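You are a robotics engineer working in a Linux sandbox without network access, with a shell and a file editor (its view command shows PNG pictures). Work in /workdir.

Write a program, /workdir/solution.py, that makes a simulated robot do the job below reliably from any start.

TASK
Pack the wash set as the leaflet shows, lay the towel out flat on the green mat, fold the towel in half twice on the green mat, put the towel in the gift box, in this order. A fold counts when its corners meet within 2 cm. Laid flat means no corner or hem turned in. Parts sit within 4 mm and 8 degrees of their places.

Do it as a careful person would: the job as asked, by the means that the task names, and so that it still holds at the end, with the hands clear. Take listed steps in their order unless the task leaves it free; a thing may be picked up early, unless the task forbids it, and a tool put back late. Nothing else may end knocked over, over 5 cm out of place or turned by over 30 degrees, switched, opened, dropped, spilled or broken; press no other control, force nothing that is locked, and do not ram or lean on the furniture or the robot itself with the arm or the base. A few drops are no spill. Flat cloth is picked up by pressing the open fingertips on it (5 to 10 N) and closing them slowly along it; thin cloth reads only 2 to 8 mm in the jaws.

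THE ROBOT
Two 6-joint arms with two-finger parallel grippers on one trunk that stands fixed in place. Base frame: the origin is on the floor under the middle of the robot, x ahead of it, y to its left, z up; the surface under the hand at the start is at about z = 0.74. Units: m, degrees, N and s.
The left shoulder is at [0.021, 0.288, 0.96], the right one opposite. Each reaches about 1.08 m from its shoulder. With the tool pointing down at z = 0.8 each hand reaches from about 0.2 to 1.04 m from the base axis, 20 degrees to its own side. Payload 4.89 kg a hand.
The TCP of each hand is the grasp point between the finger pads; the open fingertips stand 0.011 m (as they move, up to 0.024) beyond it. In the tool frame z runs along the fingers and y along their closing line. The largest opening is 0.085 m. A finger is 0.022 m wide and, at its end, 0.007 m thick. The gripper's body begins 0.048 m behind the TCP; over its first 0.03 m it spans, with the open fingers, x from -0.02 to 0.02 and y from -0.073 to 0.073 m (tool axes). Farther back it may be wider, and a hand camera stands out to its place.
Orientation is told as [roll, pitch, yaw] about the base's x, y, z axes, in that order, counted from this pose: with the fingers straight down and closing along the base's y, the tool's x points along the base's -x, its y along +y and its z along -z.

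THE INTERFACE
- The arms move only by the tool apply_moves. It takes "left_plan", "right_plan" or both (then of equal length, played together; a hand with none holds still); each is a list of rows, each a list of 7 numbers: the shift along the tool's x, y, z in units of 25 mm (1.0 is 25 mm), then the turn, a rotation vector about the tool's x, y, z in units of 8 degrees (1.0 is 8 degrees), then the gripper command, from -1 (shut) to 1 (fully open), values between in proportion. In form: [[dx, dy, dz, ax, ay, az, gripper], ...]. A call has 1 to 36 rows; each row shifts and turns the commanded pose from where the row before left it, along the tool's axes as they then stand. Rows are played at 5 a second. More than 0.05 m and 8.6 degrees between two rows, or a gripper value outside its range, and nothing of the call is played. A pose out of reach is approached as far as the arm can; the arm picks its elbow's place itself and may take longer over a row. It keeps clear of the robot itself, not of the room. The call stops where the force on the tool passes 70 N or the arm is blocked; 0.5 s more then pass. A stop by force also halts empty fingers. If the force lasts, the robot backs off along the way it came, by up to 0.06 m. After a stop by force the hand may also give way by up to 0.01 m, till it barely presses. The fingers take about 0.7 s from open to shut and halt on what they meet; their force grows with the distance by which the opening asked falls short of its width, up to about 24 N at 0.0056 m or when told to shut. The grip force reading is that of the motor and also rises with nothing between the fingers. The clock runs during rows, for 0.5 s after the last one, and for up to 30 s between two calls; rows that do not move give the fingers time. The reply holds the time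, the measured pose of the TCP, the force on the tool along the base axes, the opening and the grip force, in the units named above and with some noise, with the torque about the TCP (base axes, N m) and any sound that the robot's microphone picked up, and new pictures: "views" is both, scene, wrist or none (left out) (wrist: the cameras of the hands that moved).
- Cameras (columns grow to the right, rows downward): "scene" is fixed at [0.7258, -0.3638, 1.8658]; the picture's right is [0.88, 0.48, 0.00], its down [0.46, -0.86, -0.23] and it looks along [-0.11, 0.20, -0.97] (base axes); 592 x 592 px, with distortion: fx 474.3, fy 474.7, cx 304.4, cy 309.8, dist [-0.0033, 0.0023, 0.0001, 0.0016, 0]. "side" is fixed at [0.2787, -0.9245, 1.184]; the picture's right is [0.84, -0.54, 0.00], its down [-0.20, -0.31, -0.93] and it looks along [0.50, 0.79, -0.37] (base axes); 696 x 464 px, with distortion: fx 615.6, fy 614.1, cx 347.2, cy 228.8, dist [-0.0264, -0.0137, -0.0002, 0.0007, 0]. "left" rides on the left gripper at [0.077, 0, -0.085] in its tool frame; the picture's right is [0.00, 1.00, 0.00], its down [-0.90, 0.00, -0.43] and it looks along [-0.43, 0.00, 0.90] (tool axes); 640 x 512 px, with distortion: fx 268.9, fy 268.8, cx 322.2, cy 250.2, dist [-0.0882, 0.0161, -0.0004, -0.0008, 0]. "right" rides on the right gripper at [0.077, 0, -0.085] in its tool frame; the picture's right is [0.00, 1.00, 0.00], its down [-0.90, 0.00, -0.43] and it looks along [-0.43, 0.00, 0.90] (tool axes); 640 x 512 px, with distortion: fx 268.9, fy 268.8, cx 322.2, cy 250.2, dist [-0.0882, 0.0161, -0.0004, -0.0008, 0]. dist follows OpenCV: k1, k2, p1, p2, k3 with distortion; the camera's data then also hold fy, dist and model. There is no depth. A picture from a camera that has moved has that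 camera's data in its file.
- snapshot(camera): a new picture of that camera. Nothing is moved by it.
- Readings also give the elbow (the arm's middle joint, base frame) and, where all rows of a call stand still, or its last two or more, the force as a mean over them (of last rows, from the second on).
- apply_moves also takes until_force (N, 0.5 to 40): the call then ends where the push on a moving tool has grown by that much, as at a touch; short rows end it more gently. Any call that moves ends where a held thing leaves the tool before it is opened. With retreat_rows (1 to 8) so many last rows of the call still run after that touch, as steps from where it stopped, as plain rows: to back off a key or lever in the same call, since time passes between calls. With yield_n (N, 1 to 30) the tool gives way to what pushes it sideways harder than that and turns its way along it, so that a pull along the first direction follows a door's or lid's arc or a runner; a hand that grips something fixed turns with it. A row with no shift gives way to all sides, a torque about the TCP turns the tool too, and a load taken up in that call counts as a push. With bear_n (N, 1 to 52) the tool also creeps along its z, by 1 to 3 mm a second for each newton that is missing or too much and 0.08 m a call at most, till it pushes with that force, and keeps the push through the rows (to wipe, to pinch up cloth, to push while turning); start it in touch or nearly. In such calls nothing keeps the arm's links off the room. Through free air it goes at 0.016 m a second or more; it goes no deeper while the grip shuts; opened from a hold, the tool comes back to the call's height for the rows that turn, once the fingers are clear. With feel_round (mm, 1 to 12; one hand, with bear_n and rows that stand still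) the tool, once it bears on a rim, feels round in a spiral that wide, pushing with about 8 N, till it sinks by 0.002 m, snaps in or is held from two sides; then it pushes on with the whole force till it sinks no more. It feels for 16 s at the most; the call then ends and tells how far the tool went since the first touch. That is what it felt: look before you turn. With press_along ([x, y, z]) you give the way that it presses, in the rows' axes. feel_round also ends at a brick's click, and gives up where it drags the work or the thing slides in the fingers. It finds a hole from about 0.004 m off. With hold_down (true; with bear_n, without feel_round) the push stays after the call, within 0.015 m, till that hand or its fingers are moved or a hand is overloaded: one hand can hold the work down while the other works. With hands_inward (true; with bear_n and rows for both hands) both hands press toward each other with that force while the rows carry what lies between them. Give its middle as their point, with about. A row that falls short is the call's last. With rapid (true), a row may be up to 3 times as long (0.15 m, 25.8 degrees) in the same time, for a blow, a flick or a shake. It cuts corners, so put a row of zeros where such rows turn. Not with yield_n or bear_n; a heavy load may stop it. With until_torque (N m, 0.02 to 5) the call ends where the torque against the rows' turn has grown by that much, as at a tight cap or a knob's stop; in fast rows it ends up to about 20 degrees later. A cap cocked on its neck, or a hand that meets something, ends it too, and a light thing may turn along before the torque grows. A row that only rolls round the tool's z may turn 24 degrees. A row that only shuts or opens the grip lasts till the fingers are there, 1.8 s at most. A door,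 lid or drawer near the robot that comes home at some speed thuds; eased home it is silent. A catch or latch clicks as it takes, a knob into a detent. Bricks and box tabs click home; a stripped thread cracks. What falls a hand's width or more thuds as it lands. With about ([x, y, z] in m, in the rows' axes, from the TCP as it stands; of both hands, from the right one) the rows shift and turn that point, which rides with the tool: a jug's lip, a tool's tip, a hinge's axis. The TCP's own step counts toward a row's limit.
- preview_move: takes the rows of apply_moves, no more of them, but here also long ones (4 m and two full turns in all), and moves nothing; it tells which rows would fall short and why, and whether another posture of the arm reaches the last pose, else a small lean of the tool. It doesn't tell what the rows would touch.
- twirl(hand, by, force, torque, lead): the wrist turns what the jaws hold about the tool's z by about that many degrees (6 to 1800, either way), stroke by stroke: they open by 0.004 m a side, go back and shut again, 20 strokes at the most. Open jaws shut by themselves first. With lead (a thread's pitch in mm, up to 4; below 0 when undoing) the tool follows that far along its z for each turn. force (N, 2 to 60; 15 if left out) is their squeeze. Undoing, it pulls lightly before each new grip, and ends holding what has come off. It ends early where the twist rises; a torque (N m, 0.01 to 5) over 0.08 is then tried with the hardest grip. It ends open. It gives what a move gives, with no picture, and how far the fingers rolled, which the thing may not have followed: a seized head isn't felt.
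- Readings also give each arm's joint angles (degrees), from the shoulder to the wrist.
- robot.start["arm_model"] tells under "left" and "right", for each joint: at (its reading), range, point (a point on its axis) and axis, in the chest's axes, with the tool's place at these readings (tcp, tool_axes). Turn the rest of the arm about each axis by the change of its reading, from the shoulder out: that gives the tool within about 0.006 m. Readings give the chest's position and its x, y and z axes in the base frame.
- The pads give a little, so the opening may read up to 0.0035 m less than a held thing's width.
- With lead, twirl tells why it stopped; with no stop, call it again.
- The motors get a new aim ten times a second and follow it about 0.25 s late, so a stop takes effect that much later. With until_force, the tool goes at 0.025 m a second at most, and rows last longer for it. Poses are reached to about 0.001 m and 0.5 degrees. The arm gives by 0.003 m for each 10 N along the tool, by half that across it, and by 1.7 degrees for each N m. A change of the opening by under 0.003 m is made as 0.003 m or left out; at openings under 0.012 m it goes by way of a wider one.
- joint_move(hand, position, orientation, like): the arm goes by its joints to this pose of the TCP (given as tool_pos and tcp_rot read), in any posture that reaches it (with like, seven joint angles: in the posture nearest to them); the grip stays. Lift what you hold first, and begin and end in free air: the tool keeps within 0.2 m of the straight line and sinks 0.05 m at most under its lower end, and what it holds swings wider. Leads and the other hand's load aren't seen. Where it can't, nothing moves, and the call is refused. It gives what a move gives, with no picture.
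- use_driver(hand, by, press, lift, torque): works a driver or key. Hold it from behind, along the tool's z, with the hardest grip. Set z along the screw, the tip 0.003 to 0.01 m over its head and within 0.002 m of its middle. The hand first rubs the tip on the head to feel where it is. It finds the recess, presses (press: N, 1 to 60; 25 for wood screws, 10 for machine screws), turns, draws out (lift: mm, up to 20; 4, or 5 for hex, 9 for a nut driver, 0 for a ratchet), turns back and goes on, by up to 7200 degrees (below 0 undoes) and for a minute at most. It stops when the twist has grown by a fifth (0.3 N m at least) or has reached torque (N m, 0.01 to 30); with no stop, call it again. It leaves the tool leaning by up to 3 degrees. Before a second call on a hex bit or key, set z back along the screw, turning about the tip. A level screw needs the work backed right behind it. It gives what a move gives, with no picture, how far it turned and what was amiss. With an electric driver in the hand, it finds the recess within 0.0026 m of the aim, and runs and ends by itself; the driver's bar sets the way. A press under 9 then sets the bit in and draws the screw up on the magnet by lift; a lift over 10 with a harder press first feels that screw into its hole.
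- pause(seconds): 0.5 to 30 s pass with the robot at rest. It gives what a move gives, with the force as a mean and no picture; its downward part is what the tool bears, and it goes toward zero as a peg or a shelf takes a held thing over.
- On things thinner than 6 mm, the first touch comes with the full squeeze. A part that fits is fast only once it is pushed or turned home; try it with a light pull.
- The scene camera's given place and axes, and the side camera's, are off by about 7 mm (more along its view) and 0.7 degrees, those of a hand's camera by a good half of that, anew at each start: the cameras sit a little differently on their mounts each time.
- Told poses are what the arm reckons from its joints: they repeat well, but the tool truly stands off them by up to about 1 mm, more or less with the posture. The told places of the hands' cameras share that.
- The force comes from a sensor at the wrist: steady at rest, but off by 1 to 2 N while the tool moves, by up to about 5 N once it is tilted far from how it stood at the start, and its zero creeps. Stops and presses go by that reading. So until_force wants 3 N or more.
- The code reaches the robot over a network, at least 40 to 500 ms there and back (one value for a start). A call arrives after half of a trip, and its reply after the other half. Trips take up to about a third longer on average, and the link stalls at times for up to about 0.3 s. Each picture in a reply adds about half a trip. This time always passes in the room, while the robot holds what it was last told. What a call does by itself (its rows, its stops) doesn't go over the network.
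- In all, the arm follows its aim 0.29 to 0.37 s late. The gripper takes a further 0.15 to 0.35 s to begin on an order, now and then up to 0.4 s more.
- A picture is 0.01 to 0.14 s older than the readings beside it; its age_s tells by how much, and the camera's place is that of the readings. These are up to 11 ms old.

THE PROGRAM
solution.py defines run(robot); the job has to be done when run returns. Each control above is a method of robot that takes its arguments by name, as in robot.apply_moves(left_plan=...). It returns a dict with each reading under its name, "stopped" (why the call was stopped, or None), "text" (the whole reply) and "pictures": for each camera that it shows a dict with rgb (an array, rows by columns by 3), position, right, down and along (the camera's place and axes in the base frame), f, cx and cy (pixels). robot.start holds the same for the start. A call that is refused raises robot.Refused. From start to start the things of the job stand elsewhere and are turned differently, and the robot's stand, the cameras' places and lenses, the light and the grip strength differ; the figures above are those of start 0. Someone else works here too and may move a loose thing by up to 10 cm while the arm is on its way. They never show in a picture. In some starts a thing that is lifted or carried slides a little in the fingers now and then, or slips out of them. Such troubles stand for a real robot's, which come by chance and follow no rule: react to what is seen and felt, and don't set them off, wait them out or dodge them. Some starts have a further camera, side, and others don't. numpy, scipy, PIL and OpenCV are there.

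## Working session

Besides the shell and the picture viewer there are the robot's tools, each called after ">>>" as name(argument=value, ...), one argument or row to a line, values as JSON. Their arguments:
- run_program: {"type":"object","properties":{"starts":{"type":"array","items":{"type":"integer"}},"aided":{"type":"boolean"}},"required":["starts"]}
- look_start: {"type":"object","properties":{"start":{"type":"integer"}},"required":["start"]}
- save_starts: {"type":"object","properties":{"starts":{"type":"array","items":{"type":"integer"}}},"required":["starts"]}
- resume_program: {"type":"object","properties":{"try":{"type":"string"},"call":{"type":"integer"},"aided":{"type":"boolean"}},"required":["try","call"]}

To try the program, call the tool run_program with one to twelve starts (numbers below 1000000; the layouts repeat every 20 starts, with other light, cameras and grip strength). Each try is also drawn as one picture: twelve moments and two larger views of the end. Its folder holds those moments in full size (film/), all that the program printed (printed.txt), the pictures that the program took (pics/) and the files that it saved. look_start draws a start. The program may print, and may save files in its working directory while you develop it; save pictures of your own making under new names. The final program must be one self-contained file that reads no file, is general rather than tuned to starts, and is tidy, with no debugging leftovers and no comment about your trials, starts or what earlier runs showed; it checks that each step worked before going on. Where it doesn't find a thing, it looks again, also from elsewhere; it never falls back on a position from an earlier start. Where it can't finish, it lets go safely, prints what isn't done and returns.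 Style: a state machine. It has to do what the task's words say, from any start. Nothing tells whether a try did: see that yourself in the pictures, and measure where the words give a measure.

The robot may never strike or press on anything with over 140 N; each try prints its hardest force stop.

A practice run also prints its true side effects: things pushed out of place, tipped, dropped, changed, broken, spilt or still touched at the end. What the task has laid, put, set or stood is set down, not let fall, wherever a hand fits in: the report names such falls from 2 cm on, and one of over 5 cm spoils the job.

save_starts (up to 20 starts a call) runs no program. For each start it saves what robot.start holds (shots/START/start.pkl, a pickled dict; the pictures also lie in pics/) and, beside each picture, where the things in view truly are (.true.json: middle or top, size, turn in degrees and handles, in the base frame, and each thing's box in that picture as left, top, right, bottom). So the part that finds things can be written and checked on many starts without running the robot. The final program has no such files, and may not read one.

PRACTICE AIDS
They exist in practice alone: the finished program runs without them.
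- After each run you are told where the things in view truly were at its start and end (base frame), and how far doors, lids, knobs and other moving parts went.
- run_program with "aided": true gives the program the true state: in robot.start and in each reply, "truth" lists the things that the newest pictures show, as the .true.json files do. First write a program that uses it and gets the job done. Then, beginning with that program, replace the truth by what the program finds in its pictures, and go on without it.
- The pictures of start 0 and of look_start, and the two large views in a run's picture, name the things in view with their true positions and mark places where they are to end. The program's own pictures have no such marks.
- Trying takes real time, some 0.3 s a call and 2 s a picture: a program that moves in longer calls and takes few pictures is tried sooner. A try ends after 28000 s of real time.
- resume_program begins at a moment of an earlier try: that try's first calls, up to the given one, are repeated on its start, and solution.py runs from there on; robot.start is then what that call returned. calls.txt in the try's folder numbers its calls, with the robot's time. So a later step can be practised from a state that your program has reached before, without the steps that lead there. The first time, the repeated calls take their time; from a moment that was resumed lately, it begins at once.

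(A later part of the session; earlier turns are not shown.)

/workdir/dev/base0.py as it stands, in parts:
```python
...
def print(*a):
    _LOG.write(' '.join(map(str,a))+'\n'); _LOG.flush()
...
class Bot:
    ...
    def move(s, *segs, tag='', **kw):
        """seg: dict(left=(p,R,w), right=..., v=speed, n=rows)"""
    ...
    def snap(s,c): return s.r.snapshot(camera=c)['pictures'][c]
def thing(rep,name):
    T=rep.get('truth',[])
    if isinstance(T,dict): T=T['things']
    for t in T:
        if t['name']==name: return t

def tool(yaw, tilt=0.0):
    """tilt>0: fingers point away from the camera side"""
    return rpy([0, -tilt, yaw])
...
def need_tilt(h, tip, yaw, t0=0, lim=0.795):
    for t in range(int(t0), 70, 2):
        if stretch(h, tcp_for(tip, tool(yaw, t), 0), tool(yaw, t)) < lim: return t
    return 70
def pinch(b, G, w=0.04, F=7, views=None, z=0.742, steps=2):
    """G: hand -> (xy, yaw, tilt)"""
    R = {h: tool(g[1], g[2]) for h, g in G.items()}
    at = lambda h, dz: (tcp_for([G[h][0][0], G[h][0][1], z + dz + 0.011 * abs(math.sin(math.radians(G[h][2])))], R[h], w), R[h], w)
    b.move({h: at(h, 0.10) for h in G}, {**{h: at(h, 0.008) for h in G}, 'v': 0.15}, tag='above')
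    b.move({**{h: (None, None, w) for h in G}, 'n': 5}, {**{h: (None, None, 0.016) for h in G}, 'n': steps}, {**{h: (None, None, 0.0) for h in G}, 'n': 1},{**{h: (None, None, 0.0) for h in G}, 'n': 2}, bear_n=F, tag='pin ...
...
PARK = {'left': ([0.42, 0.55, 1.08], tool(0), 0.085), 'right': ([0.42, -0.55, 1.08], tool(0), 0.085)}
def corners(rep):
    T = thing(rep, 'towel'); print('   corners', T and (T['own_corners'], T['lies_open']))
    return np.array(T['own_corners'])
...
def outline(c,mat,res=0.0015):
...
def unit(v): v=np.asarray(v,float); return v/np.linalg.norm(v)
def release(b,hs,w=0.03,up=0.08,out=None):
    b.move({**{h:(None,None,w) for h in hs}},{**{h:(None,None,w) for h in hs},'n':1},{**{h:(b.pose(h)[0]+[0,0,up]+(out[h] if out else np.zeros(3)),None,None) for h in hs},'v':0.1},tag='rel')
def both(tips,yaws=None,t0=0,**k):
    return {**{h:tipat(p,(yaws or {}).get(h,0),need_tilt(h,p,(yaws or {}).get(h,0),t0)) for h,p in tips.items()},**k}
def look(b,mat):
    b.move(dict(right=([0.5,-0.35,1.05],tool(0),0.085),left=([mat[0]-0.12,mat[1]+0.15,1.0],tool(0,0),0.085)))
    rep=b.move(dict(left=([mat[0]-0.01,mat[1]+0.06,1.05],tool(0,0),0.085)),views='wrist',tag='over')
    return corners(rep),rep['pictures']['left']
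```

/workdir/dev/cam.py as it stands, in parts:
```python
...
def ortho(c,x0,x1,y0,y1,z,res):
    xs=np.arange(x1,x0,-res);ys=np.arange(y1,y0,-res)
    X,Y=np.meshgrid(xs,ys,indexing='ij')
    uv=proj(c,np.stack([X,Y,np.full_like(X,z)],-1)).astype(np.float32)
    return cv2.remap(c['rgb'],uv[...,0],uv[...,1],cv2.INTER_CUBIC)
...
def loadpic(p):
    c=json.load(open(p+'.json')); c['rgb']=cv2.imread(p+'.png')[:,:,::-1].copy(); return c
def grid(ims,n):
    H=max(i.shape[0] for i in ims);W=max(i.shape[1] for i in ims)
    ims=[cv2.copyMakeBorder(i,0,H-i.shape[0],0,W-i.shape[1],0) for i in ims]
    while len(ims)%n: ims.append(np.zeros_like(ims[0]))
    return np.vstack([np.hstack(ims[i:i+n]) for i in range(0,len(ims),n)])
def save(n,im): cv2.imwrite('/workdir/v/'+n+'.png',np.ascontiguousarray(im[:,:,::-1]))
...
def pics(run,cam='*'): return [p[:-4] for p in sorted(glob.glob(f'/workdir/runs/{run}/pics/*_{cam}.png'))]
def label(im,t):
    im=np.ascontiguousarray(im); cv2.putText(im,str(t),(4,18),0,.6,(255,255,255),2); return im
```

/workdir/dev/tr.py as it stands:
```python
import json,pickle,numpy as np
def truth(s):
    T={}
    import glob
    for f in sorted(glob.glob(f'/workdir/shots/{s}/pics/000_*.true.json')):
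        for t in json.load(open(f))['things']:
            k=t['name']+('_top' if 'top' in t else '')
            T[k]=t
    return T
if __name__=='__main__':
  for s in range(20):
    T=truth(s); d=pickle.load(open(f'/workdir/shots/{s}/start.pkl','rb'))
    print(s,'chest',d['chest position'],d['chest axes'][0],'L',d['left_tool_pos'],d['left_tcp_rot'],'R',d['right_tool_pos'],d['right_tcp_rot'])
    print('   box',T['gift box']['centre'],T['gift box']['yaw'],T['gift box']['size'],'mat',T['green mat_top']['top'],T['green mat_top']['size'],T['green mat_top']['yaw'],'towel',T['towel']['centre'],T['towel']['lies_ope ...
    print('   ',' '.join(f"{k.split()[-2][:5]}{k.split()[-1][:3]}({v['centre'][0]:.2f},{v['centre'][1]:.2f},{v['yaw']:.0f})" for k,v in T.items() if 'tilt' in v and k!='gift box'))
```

```bash
cd /workdir/runs; ls; cut -c1-260 004_start6/log.txt; grep corners 004*/log.txt
```

```text
002_start0
003_start0
003_start3
003_start7
003_start8
004_start0
004_start19
004_start3
004_start6
[] t=2.9 real=3 r p=[0.4197, -0.5502, 1.0795] r=[0.2, -0.2, 0.0] F=[-0.2, 0.0, 0.4] gap=0.0852 gf=0.1 
[above] t=5.9 real=7 l p=[0.7554, 0.3699, 0.7723] r=[0.1, -0.1, -25.4] F=[-0.2, -0.4, 0.1] gap=0.0408 gf=0.1 
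[pinch] t=15.0 real=38 l p=[0.7557, 0.3701, 0.7693] r=[0.2, -0.2, -25.5] F=[0.7, 0.3, 7.0] gap=0.006 gf=6.5 
[drag] t=18.3 real=52 l p=[0.8385, 0.0694, 0.7709] r=[-0.3, 0.2, -26.0] F=[0.2, 0.7, 1.2] gap=0.0056 gf=5.1 
[rel] t=21.1 real=58 l p=[0.838, 0.0696, 0.8503] r=[-0.3, 0.1, -26.0] F=[0.0, 0.1, 0.1] gap=0.0304 gf=0.0 
[] t=24.6 real=63 l p=[0.7501, 0.354, 1.0011] r=[0.2, 0.3, 0.1] F=[0.0, -0.4, 0.4] gap=0.0852 gf=0.1 r p=[0.5001, -0.3508, 1.0503] r=[0.0, 0.0, -0.1] F=[0.4, -0.3, 0.4] gap=0.0852 gf=0.0 
[over] t=26.4 real=66 l p=[0.8598, 0.2646, 1.0501] r=[0.0, -0.3, 0.1] F=[-0.4, -0.1, -0.2] gap=0.0852 gf=0.0 
   corners ([[0.885, 0.429, 0.744], [0.879, 0.315, 0.745], [0.842, 0.048, 0.745], [0.672, 0.275, 0.743]], 0.69)
A,B [0.83883175 0.06856604] [0.69963567 0.21283218]
[above] t=32.1 real=75 l p=[0.6993, 0.2138, 0.7741] r=[0.0, 0.0, 43.8] F=[-0.2, 0.1, 0.4] gap=0.0348 gf=0.0 r p=[0.8372, 0.0684, 0.7737] r=[0.0, -3.9, 43.8] F=[0.0, -0.4, 0.1] gap=0.0348 gf=0.0 
[pinch] t=36.9 real=100 l p=[0.7022, 0.2104, 0.7695] r=[-0.6, -0.2, 43.8] F=[7.2, -7.5, 7.4] gap=0.0048 gf=26.8 r p=[0.835, 0.0726, 0.77] r=[0.5, -4.2, 44.1] F=[-6.5, 9.0, 6.0] gap=0.0036 gf=43.6 
[lifted] t=40.7 real=118 l p=[0.8301, 0.2669, 1.1078] r=[-0.7, 0.8, 0.1] F=[-0.3, -14.9, 0.0] gap=0.004 gf=44.1 r p=[0.82, 0.0753, 1.1086] r=[0.5, -24.3, 0.1] F=[0.2, 13.6, -0.2] gap=0.004 gf=43.4 
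[far] t=43.4 real=134 l p=[1.0248, 0.265, 1.1] r=[-0.2, -35.7, -0.8] F=[-4.6, -23.5, 0.7] gap=0.0044 gf=43.9 r p=[0.9861, 0.0722, 1.0909] r=[0.1, -62.8, 1.2] F=[4.8, 20.0, 0.8] gap=0.004 gf=44.3 
[laid] t=48.4 real=157 l p=[0.7339, 0.272, 0.7758] r=[-0.8, -0.4, 0.8] F=[-0.7, -29.7, 1.1] gap=0.0048 gf=43.7 r p=[0.7315, 0.0736, 0.7783] r=[1.1, -0.2, -1.3] F=[0.5, 30.8, -0.2] gap=0.0044 gf=43.9 
[rel] t=51.9 real=172 l p=[0.7335, 0.267, 0.7756] r=[-1.6, -0.3, 0.9] F=[-0.2, -0.3, -0.1] gap=0.03 gf=0.0 r p=[0.7311, 0.0793, 0.7802] r=[2.1, -0.4, -1.0] F=[-0.6, 0.3, -0.1] gap=0.0296 gf=0.0 
[] t=55.6 real=177 l p=[0.7496, 0.3607, 1.0038] r=[2.4, -0.4, 0.5] F=[-0.3, 0.2, -0.2] gap=0.0852 gf=0.0 r p=[0.5004, -0.366, 1.046] r=[0.2, -0.3, -0.1] F=[0.0, 0.3, 0.1] gap=0.0852 gf=0.1 
[over] t=57.4 real=181 l p=[0.8596, 0.2637, 1.0497] r=[0.4, 0.4, -0.5] F=[-0.2, -0.4, -0.2] gap=0.0852 gf=0.0 
   corners ([[1.008, 0.326, 0.75], [0.955, 0.04, 0.745], [0.714, 0.059, 0.745], [0.771, 0.251, 0.745]], 0.86)
004_start0/log.txt:   corners ([[0.817, 0.329, 0.745], [0.802, 0.217, 0.745], [0.735, -0.05, 0.745], [0.602, 0.188, 0.745]], 0.68)
004_start0/log.txt:   corners ([[0.916, 0.221, 0.748], [0.861, -0.069, 0.745], [0.602, -0.039, 0.745], [0.671, 0.178, 0.746]], 0.93)
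004_start19/log.txt:   corners ([[0.935, 0.297, 0.747], [0.884, 0.209, 0.745], [0.782, -0.049, 0.745], [0.653, 0.214, 0.745]], 0.66)
004_start19/log.txt:   corners ([[0.96, 0.234, 0.75], [0.926, -0.06, 0.745], [0.655, -0.043, 0.745], [0.719, 0.156, 0.745]], 0.93)
004_start3/log.txt:   corners ([[0.685, 0.427, 0.744], [0.674, 0.317, 0.745], [0.644, 0.049, 0.745], [0.442, 0.261, 0.74]], 0.69)
004_start3/log.txt:   corners ([[0.818, 0.336, 0.749], [0.776, 0.042, 0.745], [0.511, 0.061, 0.745], [0.581, 0.268, 0.745]], 0.92)
004_start6/log.txt:   corners ([[0.885, 0.429, 0.744], [0.879, 0.315, 0.745], [0.842, 0.048, 0.745], [0.672, 0.275, 0.743]], 0.69)
004_start6/log.txt:   corners ([[1.008, 0.326, 0.75], [0.955, 0.04, 0.745], [0.714, 0.059, 0.745], [0.771, 0.251, 0.745]], 0.86)
```

```bash
cd /workdir/dev; python3 - <<'E'
from cam import *
from tr import truth
ims=[]
for k in (0,2):
  for s in (0,3,6,19):
    m=truth(s)['green mat_top']['top']
    c=loadpic(pics(f'004_start{s}','left')[1+k])
    ims.append(label(ortho(c,m[0]-.25,m[0]+.22,m[1]-.22,m[1]+.3,0.745,0.0014),s))
save('a',grid(ims,4))
r='004_start19'
ims=[loadpic(p)['rgb'] for p in pics(r,'side')[1:]]+[loadpic(pics(r,'left')[2])['rgb'],loadpic(pics(r,'right')[1])['rgb']]
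save('b',cv2.resize(grid(ims,3),None,fx=.8,fy=.8,interpolation=cv2.INTER_AREA))
E
```

```text
(no output)
```

View /workdir/v/a.png

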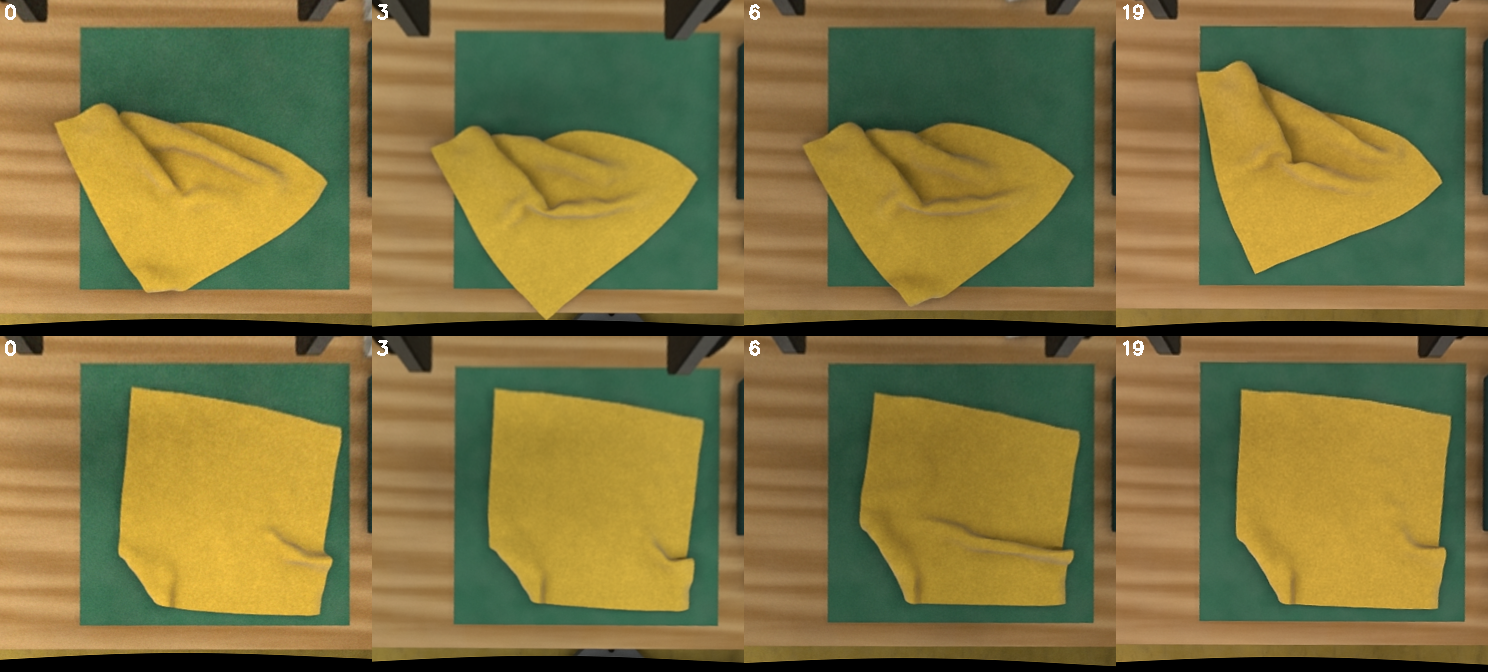

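View /workdir/v/b.png

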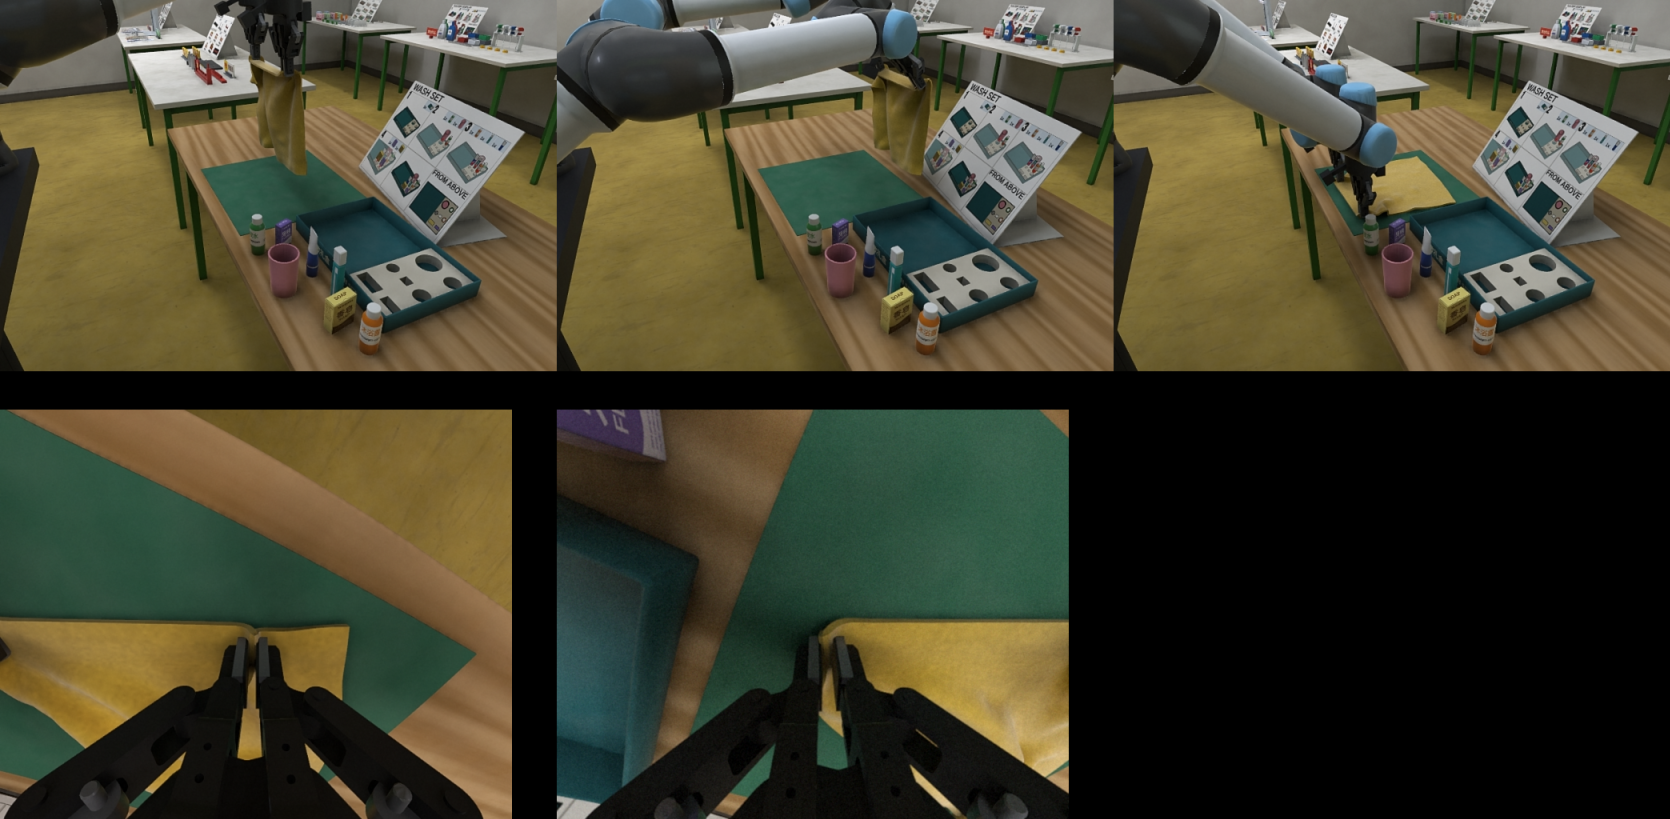

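```bash
cd /workdir/dev; cat > e4.py <<'E'
def lay(b,mat,A,B,far=False):
    """right takes A, left takes B"""
    d=B-A; yaw=np.degrees(np.arctan2(d[1],d[0]))-90
    span=np.linalg.norm(d)-0.022
    Y={'left':yaw,'right':yaw}
    pinch(b,{h:(p,yaw,need_tilt(h,[p[0],p[1],0.745],yaw)) for h,p in (('right',A),('left',B))},w=0.025,views='wrist',steps=1)
    x0=mat[0]-0.185+0.02+0.012
    yr=mat[1]-0.15+0.02; 
    e=unit(d)*0.011
    def at(x,z,t0=0,**k): return both({'right':[x,yr,z],'left':[x,yr+span,z]},t0=t0,**k)
    b.move(both({'right':[*(A+e),0.80],'left':[*(B-e),0.80]},Y),at(x0+0.15,1.08),at(x0+0.29,1.07),{'left':(None,)*3,'n':2},tag='far')
    b.move(at(x0+0.29,1.03),at(x0+0.20,0.935,v=0.15),at(x0+0.12,0.84,v=0.15),at(x0+0.07,0.785,v=0.15),at(x0+0.035,0.76,v=0.1),at(x0,0.752,v=0.1),tag='laid')
    release(b,('left','right'))
def run(robot):
    b=Bot(robot)
    T=thing(robot.start,'towel'); c=np.array(T['own_corners'][2]); m=np.array(T['centre'])
    var=int(round(m[0]*1000+m[1]*1000))
    print('var',var%2,var%3)
    mat=np.array(thing(robot.start,'green mat')['top'])
    u=m-c;u[2]=0;u/=np.linalg.norm(u)
    p=c+u*0.02
    yaw=np.degrees(np.arctan2(u[1],u[0]))-90
    b.move(dict(right=PARK['right']))
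    pinch(b,{'left':(p,yaw,need_tilt('left',p,yaw))},w=0.03,steps=1)
    q1=np.array([p[0]+0.10,p[1]-0.13,0.84])
    q=np.array([mat[0]-0.03,mat[1]-0.14,0.77])
    b.move(both({'left':[p[0],p[1]-0.02,0.78]},{'left':yaw}),both({'left':q1},{'left':yaw+20},v=0.15),both({'left':q},{'left':0},v=0.15),both({'left':q+[0,-0.015,-0.02]}),tag='drag')
    release(b,['left'])
    C,pic=look(b,mat)
    O=outline(pic,mat)
    def ins(A,B,sg): 
        e=unit(B-A); n=np.array([e[1],-e[0]])*sg
        return A+e*0.013+n*0.012,B-e*0.013+n*0.012
    if np.linalg.norm(C[2]-C[3])>0.285:
        lay(b,mat,*ins(C[2,:2],C[3,:2],1))
    else:
        A=C[2,:2]; d=np.linalg.norm(O-A,axis=1)
        k=np.where(abs(d-0.225)<0.003)[0]; k=k[np.argmin(O[k,0])]
        lay(b,mat,*ins(A,O[k],1))
    C,pic=look(b,mat)
    def order(C):
        k=np.argsort(C[:,0]); n=k[:2][np.argsort(C[k[:2],1])]; f=k[2:][np.argsort(C[k[2:],1])]
        return C[n[0],:2],C[n[1],:2],C[f[0],:2],C[f[1],:2]
    nr,nl,fr,fl=order(C)
    if min(np.linalg.norm(C[i]-C[i-1]) for i in range(4))<0.285:
        lay(b,mat,*ins(fr,fl,-1))
        C,pic=look(b,mat)
        nr,nl,fr,fl=order(C)
    e=unit(fl-fr)
    yaw=np.degrees(np.arctan2(e[1],e[0]))-90
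    P=dict(zip(('right','left'),ins(fr,fl,-1))); Q=dict(zip(('right','left'),ins(nr,nl,1)))
    pinch(b,{h:(p,yaw,need_tilt(h,[p[0],p[1],0.745],yaw)) for h,p in P.items()},w=0.025,views='wrist',steps=1)
    segs=[]
    sl={'right':e*0.008,'left':-e*0.008}
    for s,z in ((0.08,0.05),(0.25,0.10),(0.5,0.125),(0.75,0.10),(0.92,0.05),(1,0.016)):
        segs.append(both({h:[*(P[h]+(Q[h]-P[h])*s+sl[h]),0.742+z] for h in P},{h:yaw for h in P},t0=(45 if var%2 else 20)*s,v=0.12))
    b.move(*segs,views='wrist',tag='fold')
    b.snap('side')
    release(b,('left','right'))
    C,pic=look(b,mat)
    O=outline(pic,mat)
    xm=(O[:,0].min()+O[:,0].max())/2
    k=abs(O[:,0]-xm)<0.01
    P=np.array([xm,O[k,1].max()-0.012]); Q=np.array([xm,O[k,1].min()+0.012])
    pinch(b,{'left':(P,0,0)},w=0.035,views='wrist',steps=1,z=0.747)
    segs=[]
    for s,z in ((0.08,0.05),(0.25,0.10),(0.5,0.12),(0.75,0.10),(0.92,0.055),(1,0.022)):
        segs.append(both({'left':[*(P+(Q-P)*s),0.742+z]},v=0.12))
    b.move(*segs,views='wrist',tag='fold2')
    b.snap('side')
    release(b,['left'])
    C,pic=look(b,mat)
    O=outline(pic,mat)
    mid=(O.min(0)+O.max(0))/2
    k=abs(O[:,1]-mid[1])<0.01
    P=np.array([O[k,0].min()+0.014,mid[1]])
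    b.move(dict(left=PARK['left']))
    pinch(b,{'right':(P,0,0)},w=0.04,views='wrist',steps=1,z=0.755)
    g=mat+[0.055,-0.323,0]
    at=lambda x,z,**k: both({'right':[g[0]+x,g[1],z]},**k)
    b.move(both({'right':[P[0]+0.04,P[1],0.85]},v=0.12),both({'right':[P[0]+0.09,P[1],0.96]},v=0.12),at(0.05,0.96),tag='carry')
    b.snap('side')
    b.move(at(0.05,0.89,v=0.12),at(-0.01,0.83,v=0.12),at(-0.05,0.785,v=0.12),at(-0.07,0.765,v=0.1),tag='put')
    release(b,['right'],w=0.04,up=0.12)
    corners(b.move(dict(right=([g[0]-0.05,g[1],0.95],tool(0),0.085)),views='wrist'))
E
cat base0.py e4.py > ../solution.py
```

```text
(no output)
```

>>> run_program(
  starts=[0,1,3,6,8,10],
  aided=true,
)

```text
start 0: the program ran to its end; ended at 135 s after 43 calls; force stops 0; side effects: none; picture: runs/005_start0/film.png
truly, at the start (base frame, m): tooth mug middle [0.62, -0.503, 0.785], turned -72.0 degrees; shampoo bottle middle [0.649, -0.417, 0.786], turned 130.0 degrees; shower gel bottle middle [0.771, -0.551, 0.786], turned -139.0 degrees; toothpaste tube middle [0.59, -0.313, 0.793], turned 129.0 degrees; travel toothbrush middle [0.639, -0.353, 0.797], turned -66.0 degrees; guest soap middle [0.636, -0.257, 0.773], turned 0.0 degrees; floss pack middle [0.585, -0.167, 0.769], turned 69.0 degrees; towel middle [0.763, 0.457, 0.759], its own corners [[0.733, 0.541, 0.745], [0.813, 0.446, 0.742], [0.751, 0.326, 0.743], [0.667, 0.498, 0.744]], 35% lying open; green mat top [0.77, 0.105, 0.742], turned -90.0 degrees; gift box top [0.825, -0.218, 0.744], turned -90.0 degrees; gift box middle [0.825, -0.28, 0.76], turned -90.0 degrees
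truly, at the end (base frame, m): tooth mug middle [0.62, -0.503, 0.785], turned -72.0 degrees; shampoo bottle middle [0.649, -0.417, 0.786], turned 130.0 degrees; shower gel bottle middle [0.771, -0.551, 0.786], turned -139.0 degrees; toothpaste tube middle [0.59, -0.313, 0.793], turned 129.0 degrees; travel toothbrush middle [0.639, -0.353, 0.797], turned -66.0 degrees; guest soap middle [0.636, -0.257, 0.773], turned 0.0 degrees; floss pack middle [0.585, -0.167, 0.769], turned 69.0 degrees; towel middle [0.791, -0.029, 0.762], its own corners [[0.904, -0.057, 0.746], [0.626, -0.037, 0.754], [0.786, -0.017, 0.749], [0.76, -0.055, 0.791]], 22% lying open; green mat top [0.77, 0.105, 0.742], turned -90.0 degrees; gift box top [0.825, -0.218, 0.744], turned -90.0 degrees; gift box middle [0.825, -0.28, 0.76], turned -90.0 degrees; leaflet middle [1.06, -0.316, 0.873], turned -90.0 degrees

start 1: the program ran to its end; ended at 149 s after 43 calls; force stops 0; side effects: none; picture: runs/005_start1/film.png
truly, at the start (base frame, m): tooth mug middle [0.572, -0.392, 0.785], turned -103.0 degrees; shampoo bottle middle [0.54, -0.22, 0.786], turned 53.0 degrees; shower gel bottle middle [0.577, -0.323, 0.786], turned 8.0 degrees; toothpaste tube middle [0.601, -0.193, 0.793], turned -7.0 degrees; travel toothbrush middle [0.633, -0.353, 0.797], turned -88.0 degrees; guest soap middle [0.609, -0.511, 0.773], turned 16.0 degrees; floss pack middle [0.622, -0.27, 0.769], turned -4.0 degrees; towel middle [0.742, 0.375, 0.758], its own corners [[0.744, 0.464, 0.744], [0.793, 0.35, 0.742], [0.681, 0.243, 0.745], [0.665, 0.439, 0.744]], 37% lying open; green mat top [0.72, 0.105, 0.742], turned -90.0 degrees; gift box top [0.775, -0.218, 0.744], turned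 -90.0 degrees; gift box middle [0.775, -0.28, 0.76], turned -90.0 degrees
truly, at the end (base frame, m): tooth mug middle [0.572, -0.392, 0.785], turned -103.0 degrees; shampoo bottle middle [0.54, -0.22, 0.786], turned 53.0 degrees; shower gel bottle middle [0.577, -0.323, 0.786], turned 8.0 degrees; toothpaste tube middle [0.601, -0.193, 0.793], turned -7.0 degrees; travel toothbrush middle [0.633, -0.353, 0.797], turned -88.0 degrees; guest soap middle [0.609, -0.511, 0.773], turned 16.0 degrees; floss pack middle [0.622, -0.27, 0.769], turned -4.0 degrees; towel middle [0.81, -0.157, 0.767], its own corners [[0.788, -0.117, 0.77], [0.705, -0.26, 0.747], [0.822, -0.117, 0.787], [0.776, -0.003, 0.745]], 41% lying open; green mat top [0.72, 0.105, 0.742], turned -90.0 degrees; gift box top [0.775, -0.218, 0.744], turned -90.0 degrees; gift box middle [0.775, -0.28, 0.76], turned -90.0 degrees; leaflet middle [1.06, -0.121, 0.873], turned -79.0 degrees

start 3: the program ran to its end; ended at 135 s after 43 calls; force stops 0; side effects: none; picture: runs/005_start3/film.png
truly, at the start (base frame, m): tooth mug middle [0.508, -0.223, 0.785], turned 44.0 degrees; shampoo bottle middle [0.55, -0.039, 0.786], turned -28.0 degrees; shower gel bottle middle [0.571, -0.312, 0.786], turned -108.0 degrees; toothpaste tube middle [0.513, -0.37, 0.793], turned -112.0 degrees; travel toothbrush middle [0.506, -0.127, 0.797], turned -116.0 degrees; guest soap middle [0.721, -0.423, 0.773], turned 87.0 degrees; floss pack middle [0.547, -0.119, 0.769], turned -96.0 degrees; towel middle [0.605, 0.449, 0.758], its own corners [[0.61, 0.538, 0.744], [0.655, 0.422, 0.743], [0.535, 0.32, 0.745], [0.532, 0.512, 0.743]], 37% lying open; green mat top [0.67, 0.205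, 0.742], turned -90.0 degrees; gift box top [0.725, -0.118, 0.744], turned -90.0 degrees; gift box middle [0.725, -0.18, 0.76], turned -90.0 degrees
truly, at the end (base frame, m): tooth mug middle [0.508, -0.223, 0.785], turned 44.0 degrees; shampoo bottle middle [0.55, -0.039, 0.786], turned -28.0 degrees; shower gel bottle middle [0.571, -0.312, 0.786], turned -108.0 degrees; toothpaste tube middle [0.513, -0.37, 0.793], turned -112.0 degrees; travel toothbrush middle [0.506, -0.127, 0.797], turned -116.0 degrees; guest soap middle [0.721, -0.423, 0.773], turned 87.0 degrees; floss pack middle [0.547, -0.119, 0.769], turned -96.0 degrees; towel middle [0.606, 0.103, 0.758], its own corners [[0.447, 0.105, 0.749], [0.61, 0.158, 0.756], [0.638, 0.172, 0.751], [0.677, 0.177, 0.754]], 32% lying open; green mat top [0.67, 0.205, 0.742], turned -90.0 degrees; gift box top [0.725, -0.118, 0.744], turned -90.0 degrees; gift box middle [0.725, -0.18, 0.76], turned -90.0 degrees; leaflet middle [1.039, -0.109, 0.873], turned -82.0 degrees

start 6: the program ran to its end; ended at 142 s after 43 calls; force stops 0; side effects: none; picture: runs/005_start6/film.png
truly, at the start (base frame, m): tooth mug middle [0.733, -0.352, 0.785], turned -85.0 degrees; shampoo bottle middle [0.695, -0.163, 0.786], turned 81.0 degrees; shower gel bottle middle [0.674, -0.274, 0.786], turned -60.0 degrees; toothpaste tube middle [0.71, -0.028, 0.793], turned 147.0 degrees; travel toothbrush middle [0.778, -0.254, 0.797], turned -75.0 degrees; guest soap middle [0.717, -0.218, 0.773], turned 161.0 degrees; floss pack middle [0.769, -0.111, 0.769], turned 48.0 degrees; towel middle [0.81, 0.483, 0.758], its own corners [[0.809, 0.573, 0.744], [0.863, 0.461, 0.743], [0.746, 0.35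, 0.745], [0.732, 0.545, 0.744]], 37% lying open; green mat top [0.87, 0.205, 0.742], turned -90.0 degrees; gift box top [0.925, -0.118, 0.744], turned -90.0 degrees; gift box middle [0.925, -0.18, 0.76], turned -90.0 degrees
truly, at the end (base frame, m): tooth mug middle [0.733, -0.352, 0.785], turned -85.0 degrees; shampoo bottle middle [0.695, -0.163, 0.786], turned 81.0 degrees; shower gel bottle middle [0.674, -0.274, 0.786], turned -60.0 degrees; toothpaste tube middle [0.71, -0.028, 0.793], turned 147.0 degrees; travel toothbrush middle [0.778, -0.254, 0.797], turned -75.0 degrees; guest soap middle [0.717, -0.218, 0.773], turned 161.0 degrees; floss pack middle [0.769, -0.111, 0.769], turned 48.0 degrees; towel middle [0.807, 0.437, 0.757], its own corners [[0.797, 0.542, 0.743], [0.867, 0.47, 0.743], [0.739, 0.348, 0.745], [0.717, 0.371, 0.761]], 31% lying open; green mat top [0.87, 0.205, 0.742], turned -90.0 degrees; gift box top [0.925, -0.118, 0.744], turned -90.0 degrees; gift box middle [0.925, -0.18, 0.76], turned -90.0 degrees; leaflet middle [1.231, -0.042, 0.873], turned -77.0 degrees

start 8: the program ran to its end; ended at 125 s after 43 calls; force stops 1, the hardest at 70 N; side effects: none; picture: runs/005_start8/film.png
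truly, at the start (base frame, m): tooth mug middle [0.761, -0.538, 0.785], turned 99.0 degrees; shampoo bottle middle [0.741, -0.417, 0.786], turned 61.0 degrees; shower gel bottle middle [0.675, -0.169, 0.786], turned 28.0 degrees; toothpaste tube middle [0.758, -0.309, 0.793], turned -45.0 degrees; travel toothbrush middle [0.738, -0.358, 0.797], turned -80.0 degrees; guest soap middle [0.754, -0.189, 0.773], turned -118.0 degrees; floss pack middle [0.688, -0.269, 0.769], turned -97.0 degrees; towel middle [0.915, 0.367, 0.757], its own corners [[0.931, 0.455, 0.743], [0.957, 0.333, 0.743], [0.829, 0.259, 0.743], [0.856, 0.445, 0.744]], 37% lying open; green mat top [0.87, 0.055, 0.742], turned -90.0 degrees; gift box top [0.925, -0.268, 0.744], turned -90.0 degrees; gift box middle [0.925, -0.33, 0.76], turned -90.0 degrees
truly, at the end (base frame, m): tooth mug middle [0.761, -0.538, 0.785], turned 99.0 degrees; shampoo bottle middle [0.741, -0.417, 0.786], turned 61.0 degrees; shower gel bottle middle [0.675, -0.169, 0.786], turned 28.0 degrees; toothpaste tube middle [0.758, -0.309, 0.793], turned -45.0 degrees; travel toothbrush middle [0.738, -0.358, 0.797], turned -80.0 degrees; guest soap middle [0.754, -0.189, 0.773], turned -118.0 degrees; floss pack middle [0.688, -0.269, 0.769], turned -97.0 degrees; towel middle [0.911, 0.369, 0.756], its own corners [[0.932, 0.456, 0.743], [0.957, 0.333, 0.742], [0.796, 0.272, 0.743], [0.854, 0.456, 0.743]], 41% lying open; green mat top [0.87, 0.055, 0.742], turned -90.0 degrees; gift box top [0.925, -0.268, 0.744], turned -90.0 degrees; gift box middle [0.925, -0.33, 0.76], turned -90.0 degrees; leaflet middle [1.225, -0.173, 0.873], turned -85.0 degrees

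start 10: the program ran to its end; ended at 131 s after 43 calls; force stops 0; side effects: none; picture: runs/005_start10/film.png
truly, at the start (base frame, m): tooth mug middle [0.539, -0.594, 0.785], turned -151.0 degrees; shampoo bottle middle [0.567, -0.229, 0.786], turned -111.0 degrees; shower gel bottle middle [0.515, -0.516, 0.786], turned 114.0 degrees; toothpaste tube middle [0.565, -0.458, 0.793], turned 6.0 degrees; travel toothbrush middle [0.572, -0.418, 0.797], turned -90.0 degrees; guest soap middle [0.495, -0.367, 0.773], turned 89.0 degrees; floss pack middle [0.551, -0.332, 0.769], turned -15.0 degrees; towel middle [0.699, 0.331, 0.757], its own corners [[0.663, 0.415, 0.744], [0.757, 0.329, 0.742], [0.693, 0.193, 0.745], [0.589, 0.366, 0.744]], 37% lying open; green mat top [0.67, 0.005, 0.742], turned -90.0 degrees; gift box top [0.725, -0.318, 0.744], turned -90.0 degrees; gift box middle [0.725, -0.38, 0.76], turned -90.0 degrees
truly, at the end (base frame, m): tooth mug middle [0.539, -0.594, 0.785], turned -151.0 degrees; shampoo bottle middle [0.567, -0.229, 0.786], turned -111.0 degrees; shower gel bottle middle [0.515, -0.516, 0.786], turned 114.0 degrees; toothpaste tube middle [0.565, -0.458, 0.793], turned 6.0 degrees; travel toothbrush middle [0.572, -0.418, 0.797], turned -90.0 degrees; guest soap middle [0.495, -0.367, 0.773], turned 89.0 degrees; floss pack middle [0.551, -0.332, 0.769], turned -15.0 degrees; towel middle [0.762, -0.244, 0.77], its own corners [[0.77, -0.19, 0.744], [0.866, -0.172, 0.743], [0.68, -0.321, 0.747], [0.707, -0.301, 0.755]], 30% lying open; green mat top [0.67, 0.005, 0.742], turned -90.0 degrees; gift box top [0.725, -0.318, 0.744], turned -90.0 degrees; gift box middle [0.725, -0.38, 0.76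], turned -90.0 degrees; leaflet middle [1.01, -0.209, 0.873], turned -109.0 degrees
```

```bash
cd /workdir/runs; grep 'corners\|var' 005*/log.txt | sed 's/.log.txt: *//; s/0\././g; s/, /,/g'
```

```text
005_start0var 0 2
005_start0corners ([[.733,.541,.745],[.813,.446,.742],[.74,.319,.743],[.667,.498,.743]],.36)
005_start0corners ([[.893,.23,.751],[.874,-.057,.745],[.584,-.045,.745],[.653,.124,.745]],.9)
005_start0corners ([[.903,-.077,.746],[.627,-.024,.764],[.794,-.037,.75],[.778,.095,.745]],.4)
005_start0corners ([[.903,-.077,.746],[.627,-.024,.764],[.794,-.037,.75],[.778,.095,.745]],.4)
005_start0corners ([[.905,-.057,.746],[.628,-.024,.762],[.786,-.017,.749],[.76,-.055,.791]],.22)
005_start0corners ([[.904,-.057,.746],[.626,-.037,.754],[.786,-.017,.749],[.76,-.055,.791]],.22)
005_start1var 1 1
005_start1corners ([[.744,.464,.744],[.793,.35,.742],[.675,.242,.745],[.665,.439,.744]],.37)
005_start1corners ([[.798,.215,.749],[.833,-.057,.745],[.543,-.047,.745],[.604,.223,.745]],.81)
005_start1corners ([[.802,-.104,.743],[.53,-.043,.761],[.77,-.064,.751],[.658,.057,.745]],.39)
005_start1corners ([[.802,-.104,.743],[.53,-.043,.761],[.77,-.064,.751],[.658,.057,.745]],.39)
005_start1corners ([[.797,-.095,.745],[.531,-.028,.749],[.769,-.054,.75],[.661,.074,.745]],.39)
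005_start1corners ([[.788,-.117,.77],[.705,-.26,.747],[.822,-.117,.787],[.776,-.003,.745]],.41)
005_start10var 0 1
005_start10corners ([[.663,.415,.744],[.757,.329,.742],[.684,.187,.745],[.589,.366,.745]],.38)
005_start10corners ([[.744,.032,.745],[.766,-.052,.745],[.593,.081,.745],[.544,.053,.745]],.42)
005_start10corners ([[.744,.032,.745],[.766,-.052,.745],[.593,.081,.745],[.544,.053,.745]],.42)
005_start10corners ([[.744,.032,.745],[.766,-.052,.745],[.593,.081,.745],[.544,.053,.745]],.42)
005_start10corners ([[.703,.053,.746],[.763,-.053,.745],[.596,.093,.745],[.573,.086,.745]],.37)
005_start10corners ([[.77,-.19,.744],[.866,-.172,.743],[.68,-.321,.747],[.707,-.301,.755]],.3)
005_start3var 0 1
005_start3corners ([[.611,.538,.744],[.655,.422,.743],[.527,.319,.745],[.531,.511,.743]],.37)
005_start3corners ([[.791,.251,.765],[.759,.371,.748],[.65,.116,.745],[.566,.27,.751]],.45)
005_start3corners ([[.452,.092,.759],[.528,.222,.767],[.763,.215,.745],[.677,.17,.746]],.45)
005_start3corners ([[.452,.092,.759],[.528,.222,.767],[.763,.215,.745],[.677,.17,.746]],.45)
005_start3corners ([[.454,.101,.759],[.609,.158,.756],[.638,.172,.751],[.677,.178,.754]],.32)
005_start3corners ([[.447,.105,.749],[.61,.158,.756],[.638,.172,.751],[.677,.177,.754]],.32)
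005_start6var 1 0
005_start6corners ([[.809,.573,.744],[.863,.46,.743],[.738,.349,.745],[.732,.544,.744]],.38)
005_start6corners ([[.809,.573,.744],[.863,.46,.743],[.738,.349,.745],[.732,.544,.744]],.38)
005_start6corners ([[.809,.573,.744],[.863,.46,.743],[.738,.349,.745],[.732,.544,.744]],.38)
005_start6corners ([[.809,.573,.744],[.863,.46,.743],[.738,.349,.745],[.732,.544,.744]],.38)
005_start6corners ([[.797,.542,.743],[.867,.47,.743],[.739,.348,.745],[.717,.371,.761]],.31)
005_start6corners ([[.797,.542,.743],[.867,.47,.743],[.739,.348,.745],[.717,.371,.761]],.31)
005_start8var 0 1
005_start8corners ([[.931,.455,.743],[.957,.333,.743],[.817,.259,.743],[.855,.445,.743]],.38)
005_start8corners ([[.931,.455,.743],[.957,.333,.743],[.817,.259,.743],[.855,.445,.743]],.38)
005_start8corners ([[.931,.455,.743],[.957,.333,.743],[.817,.259,.743],[.855,.445,.743]],.38)
005_start8corners ([[.931,.455,.743],[.957,.333,.743],[.817,.259,.743],[.855,.445,.743]],.38)
005_start8corners ([[.932,.456,.743],[.957,.333,.742],[.796,.272,.743],[.854,.456,.743]],.41)
005_start8corners ([[.932,.456,.743],[.957,.333,.742],[.796,.272,.743],[.854,.456,.743]],.41)
```

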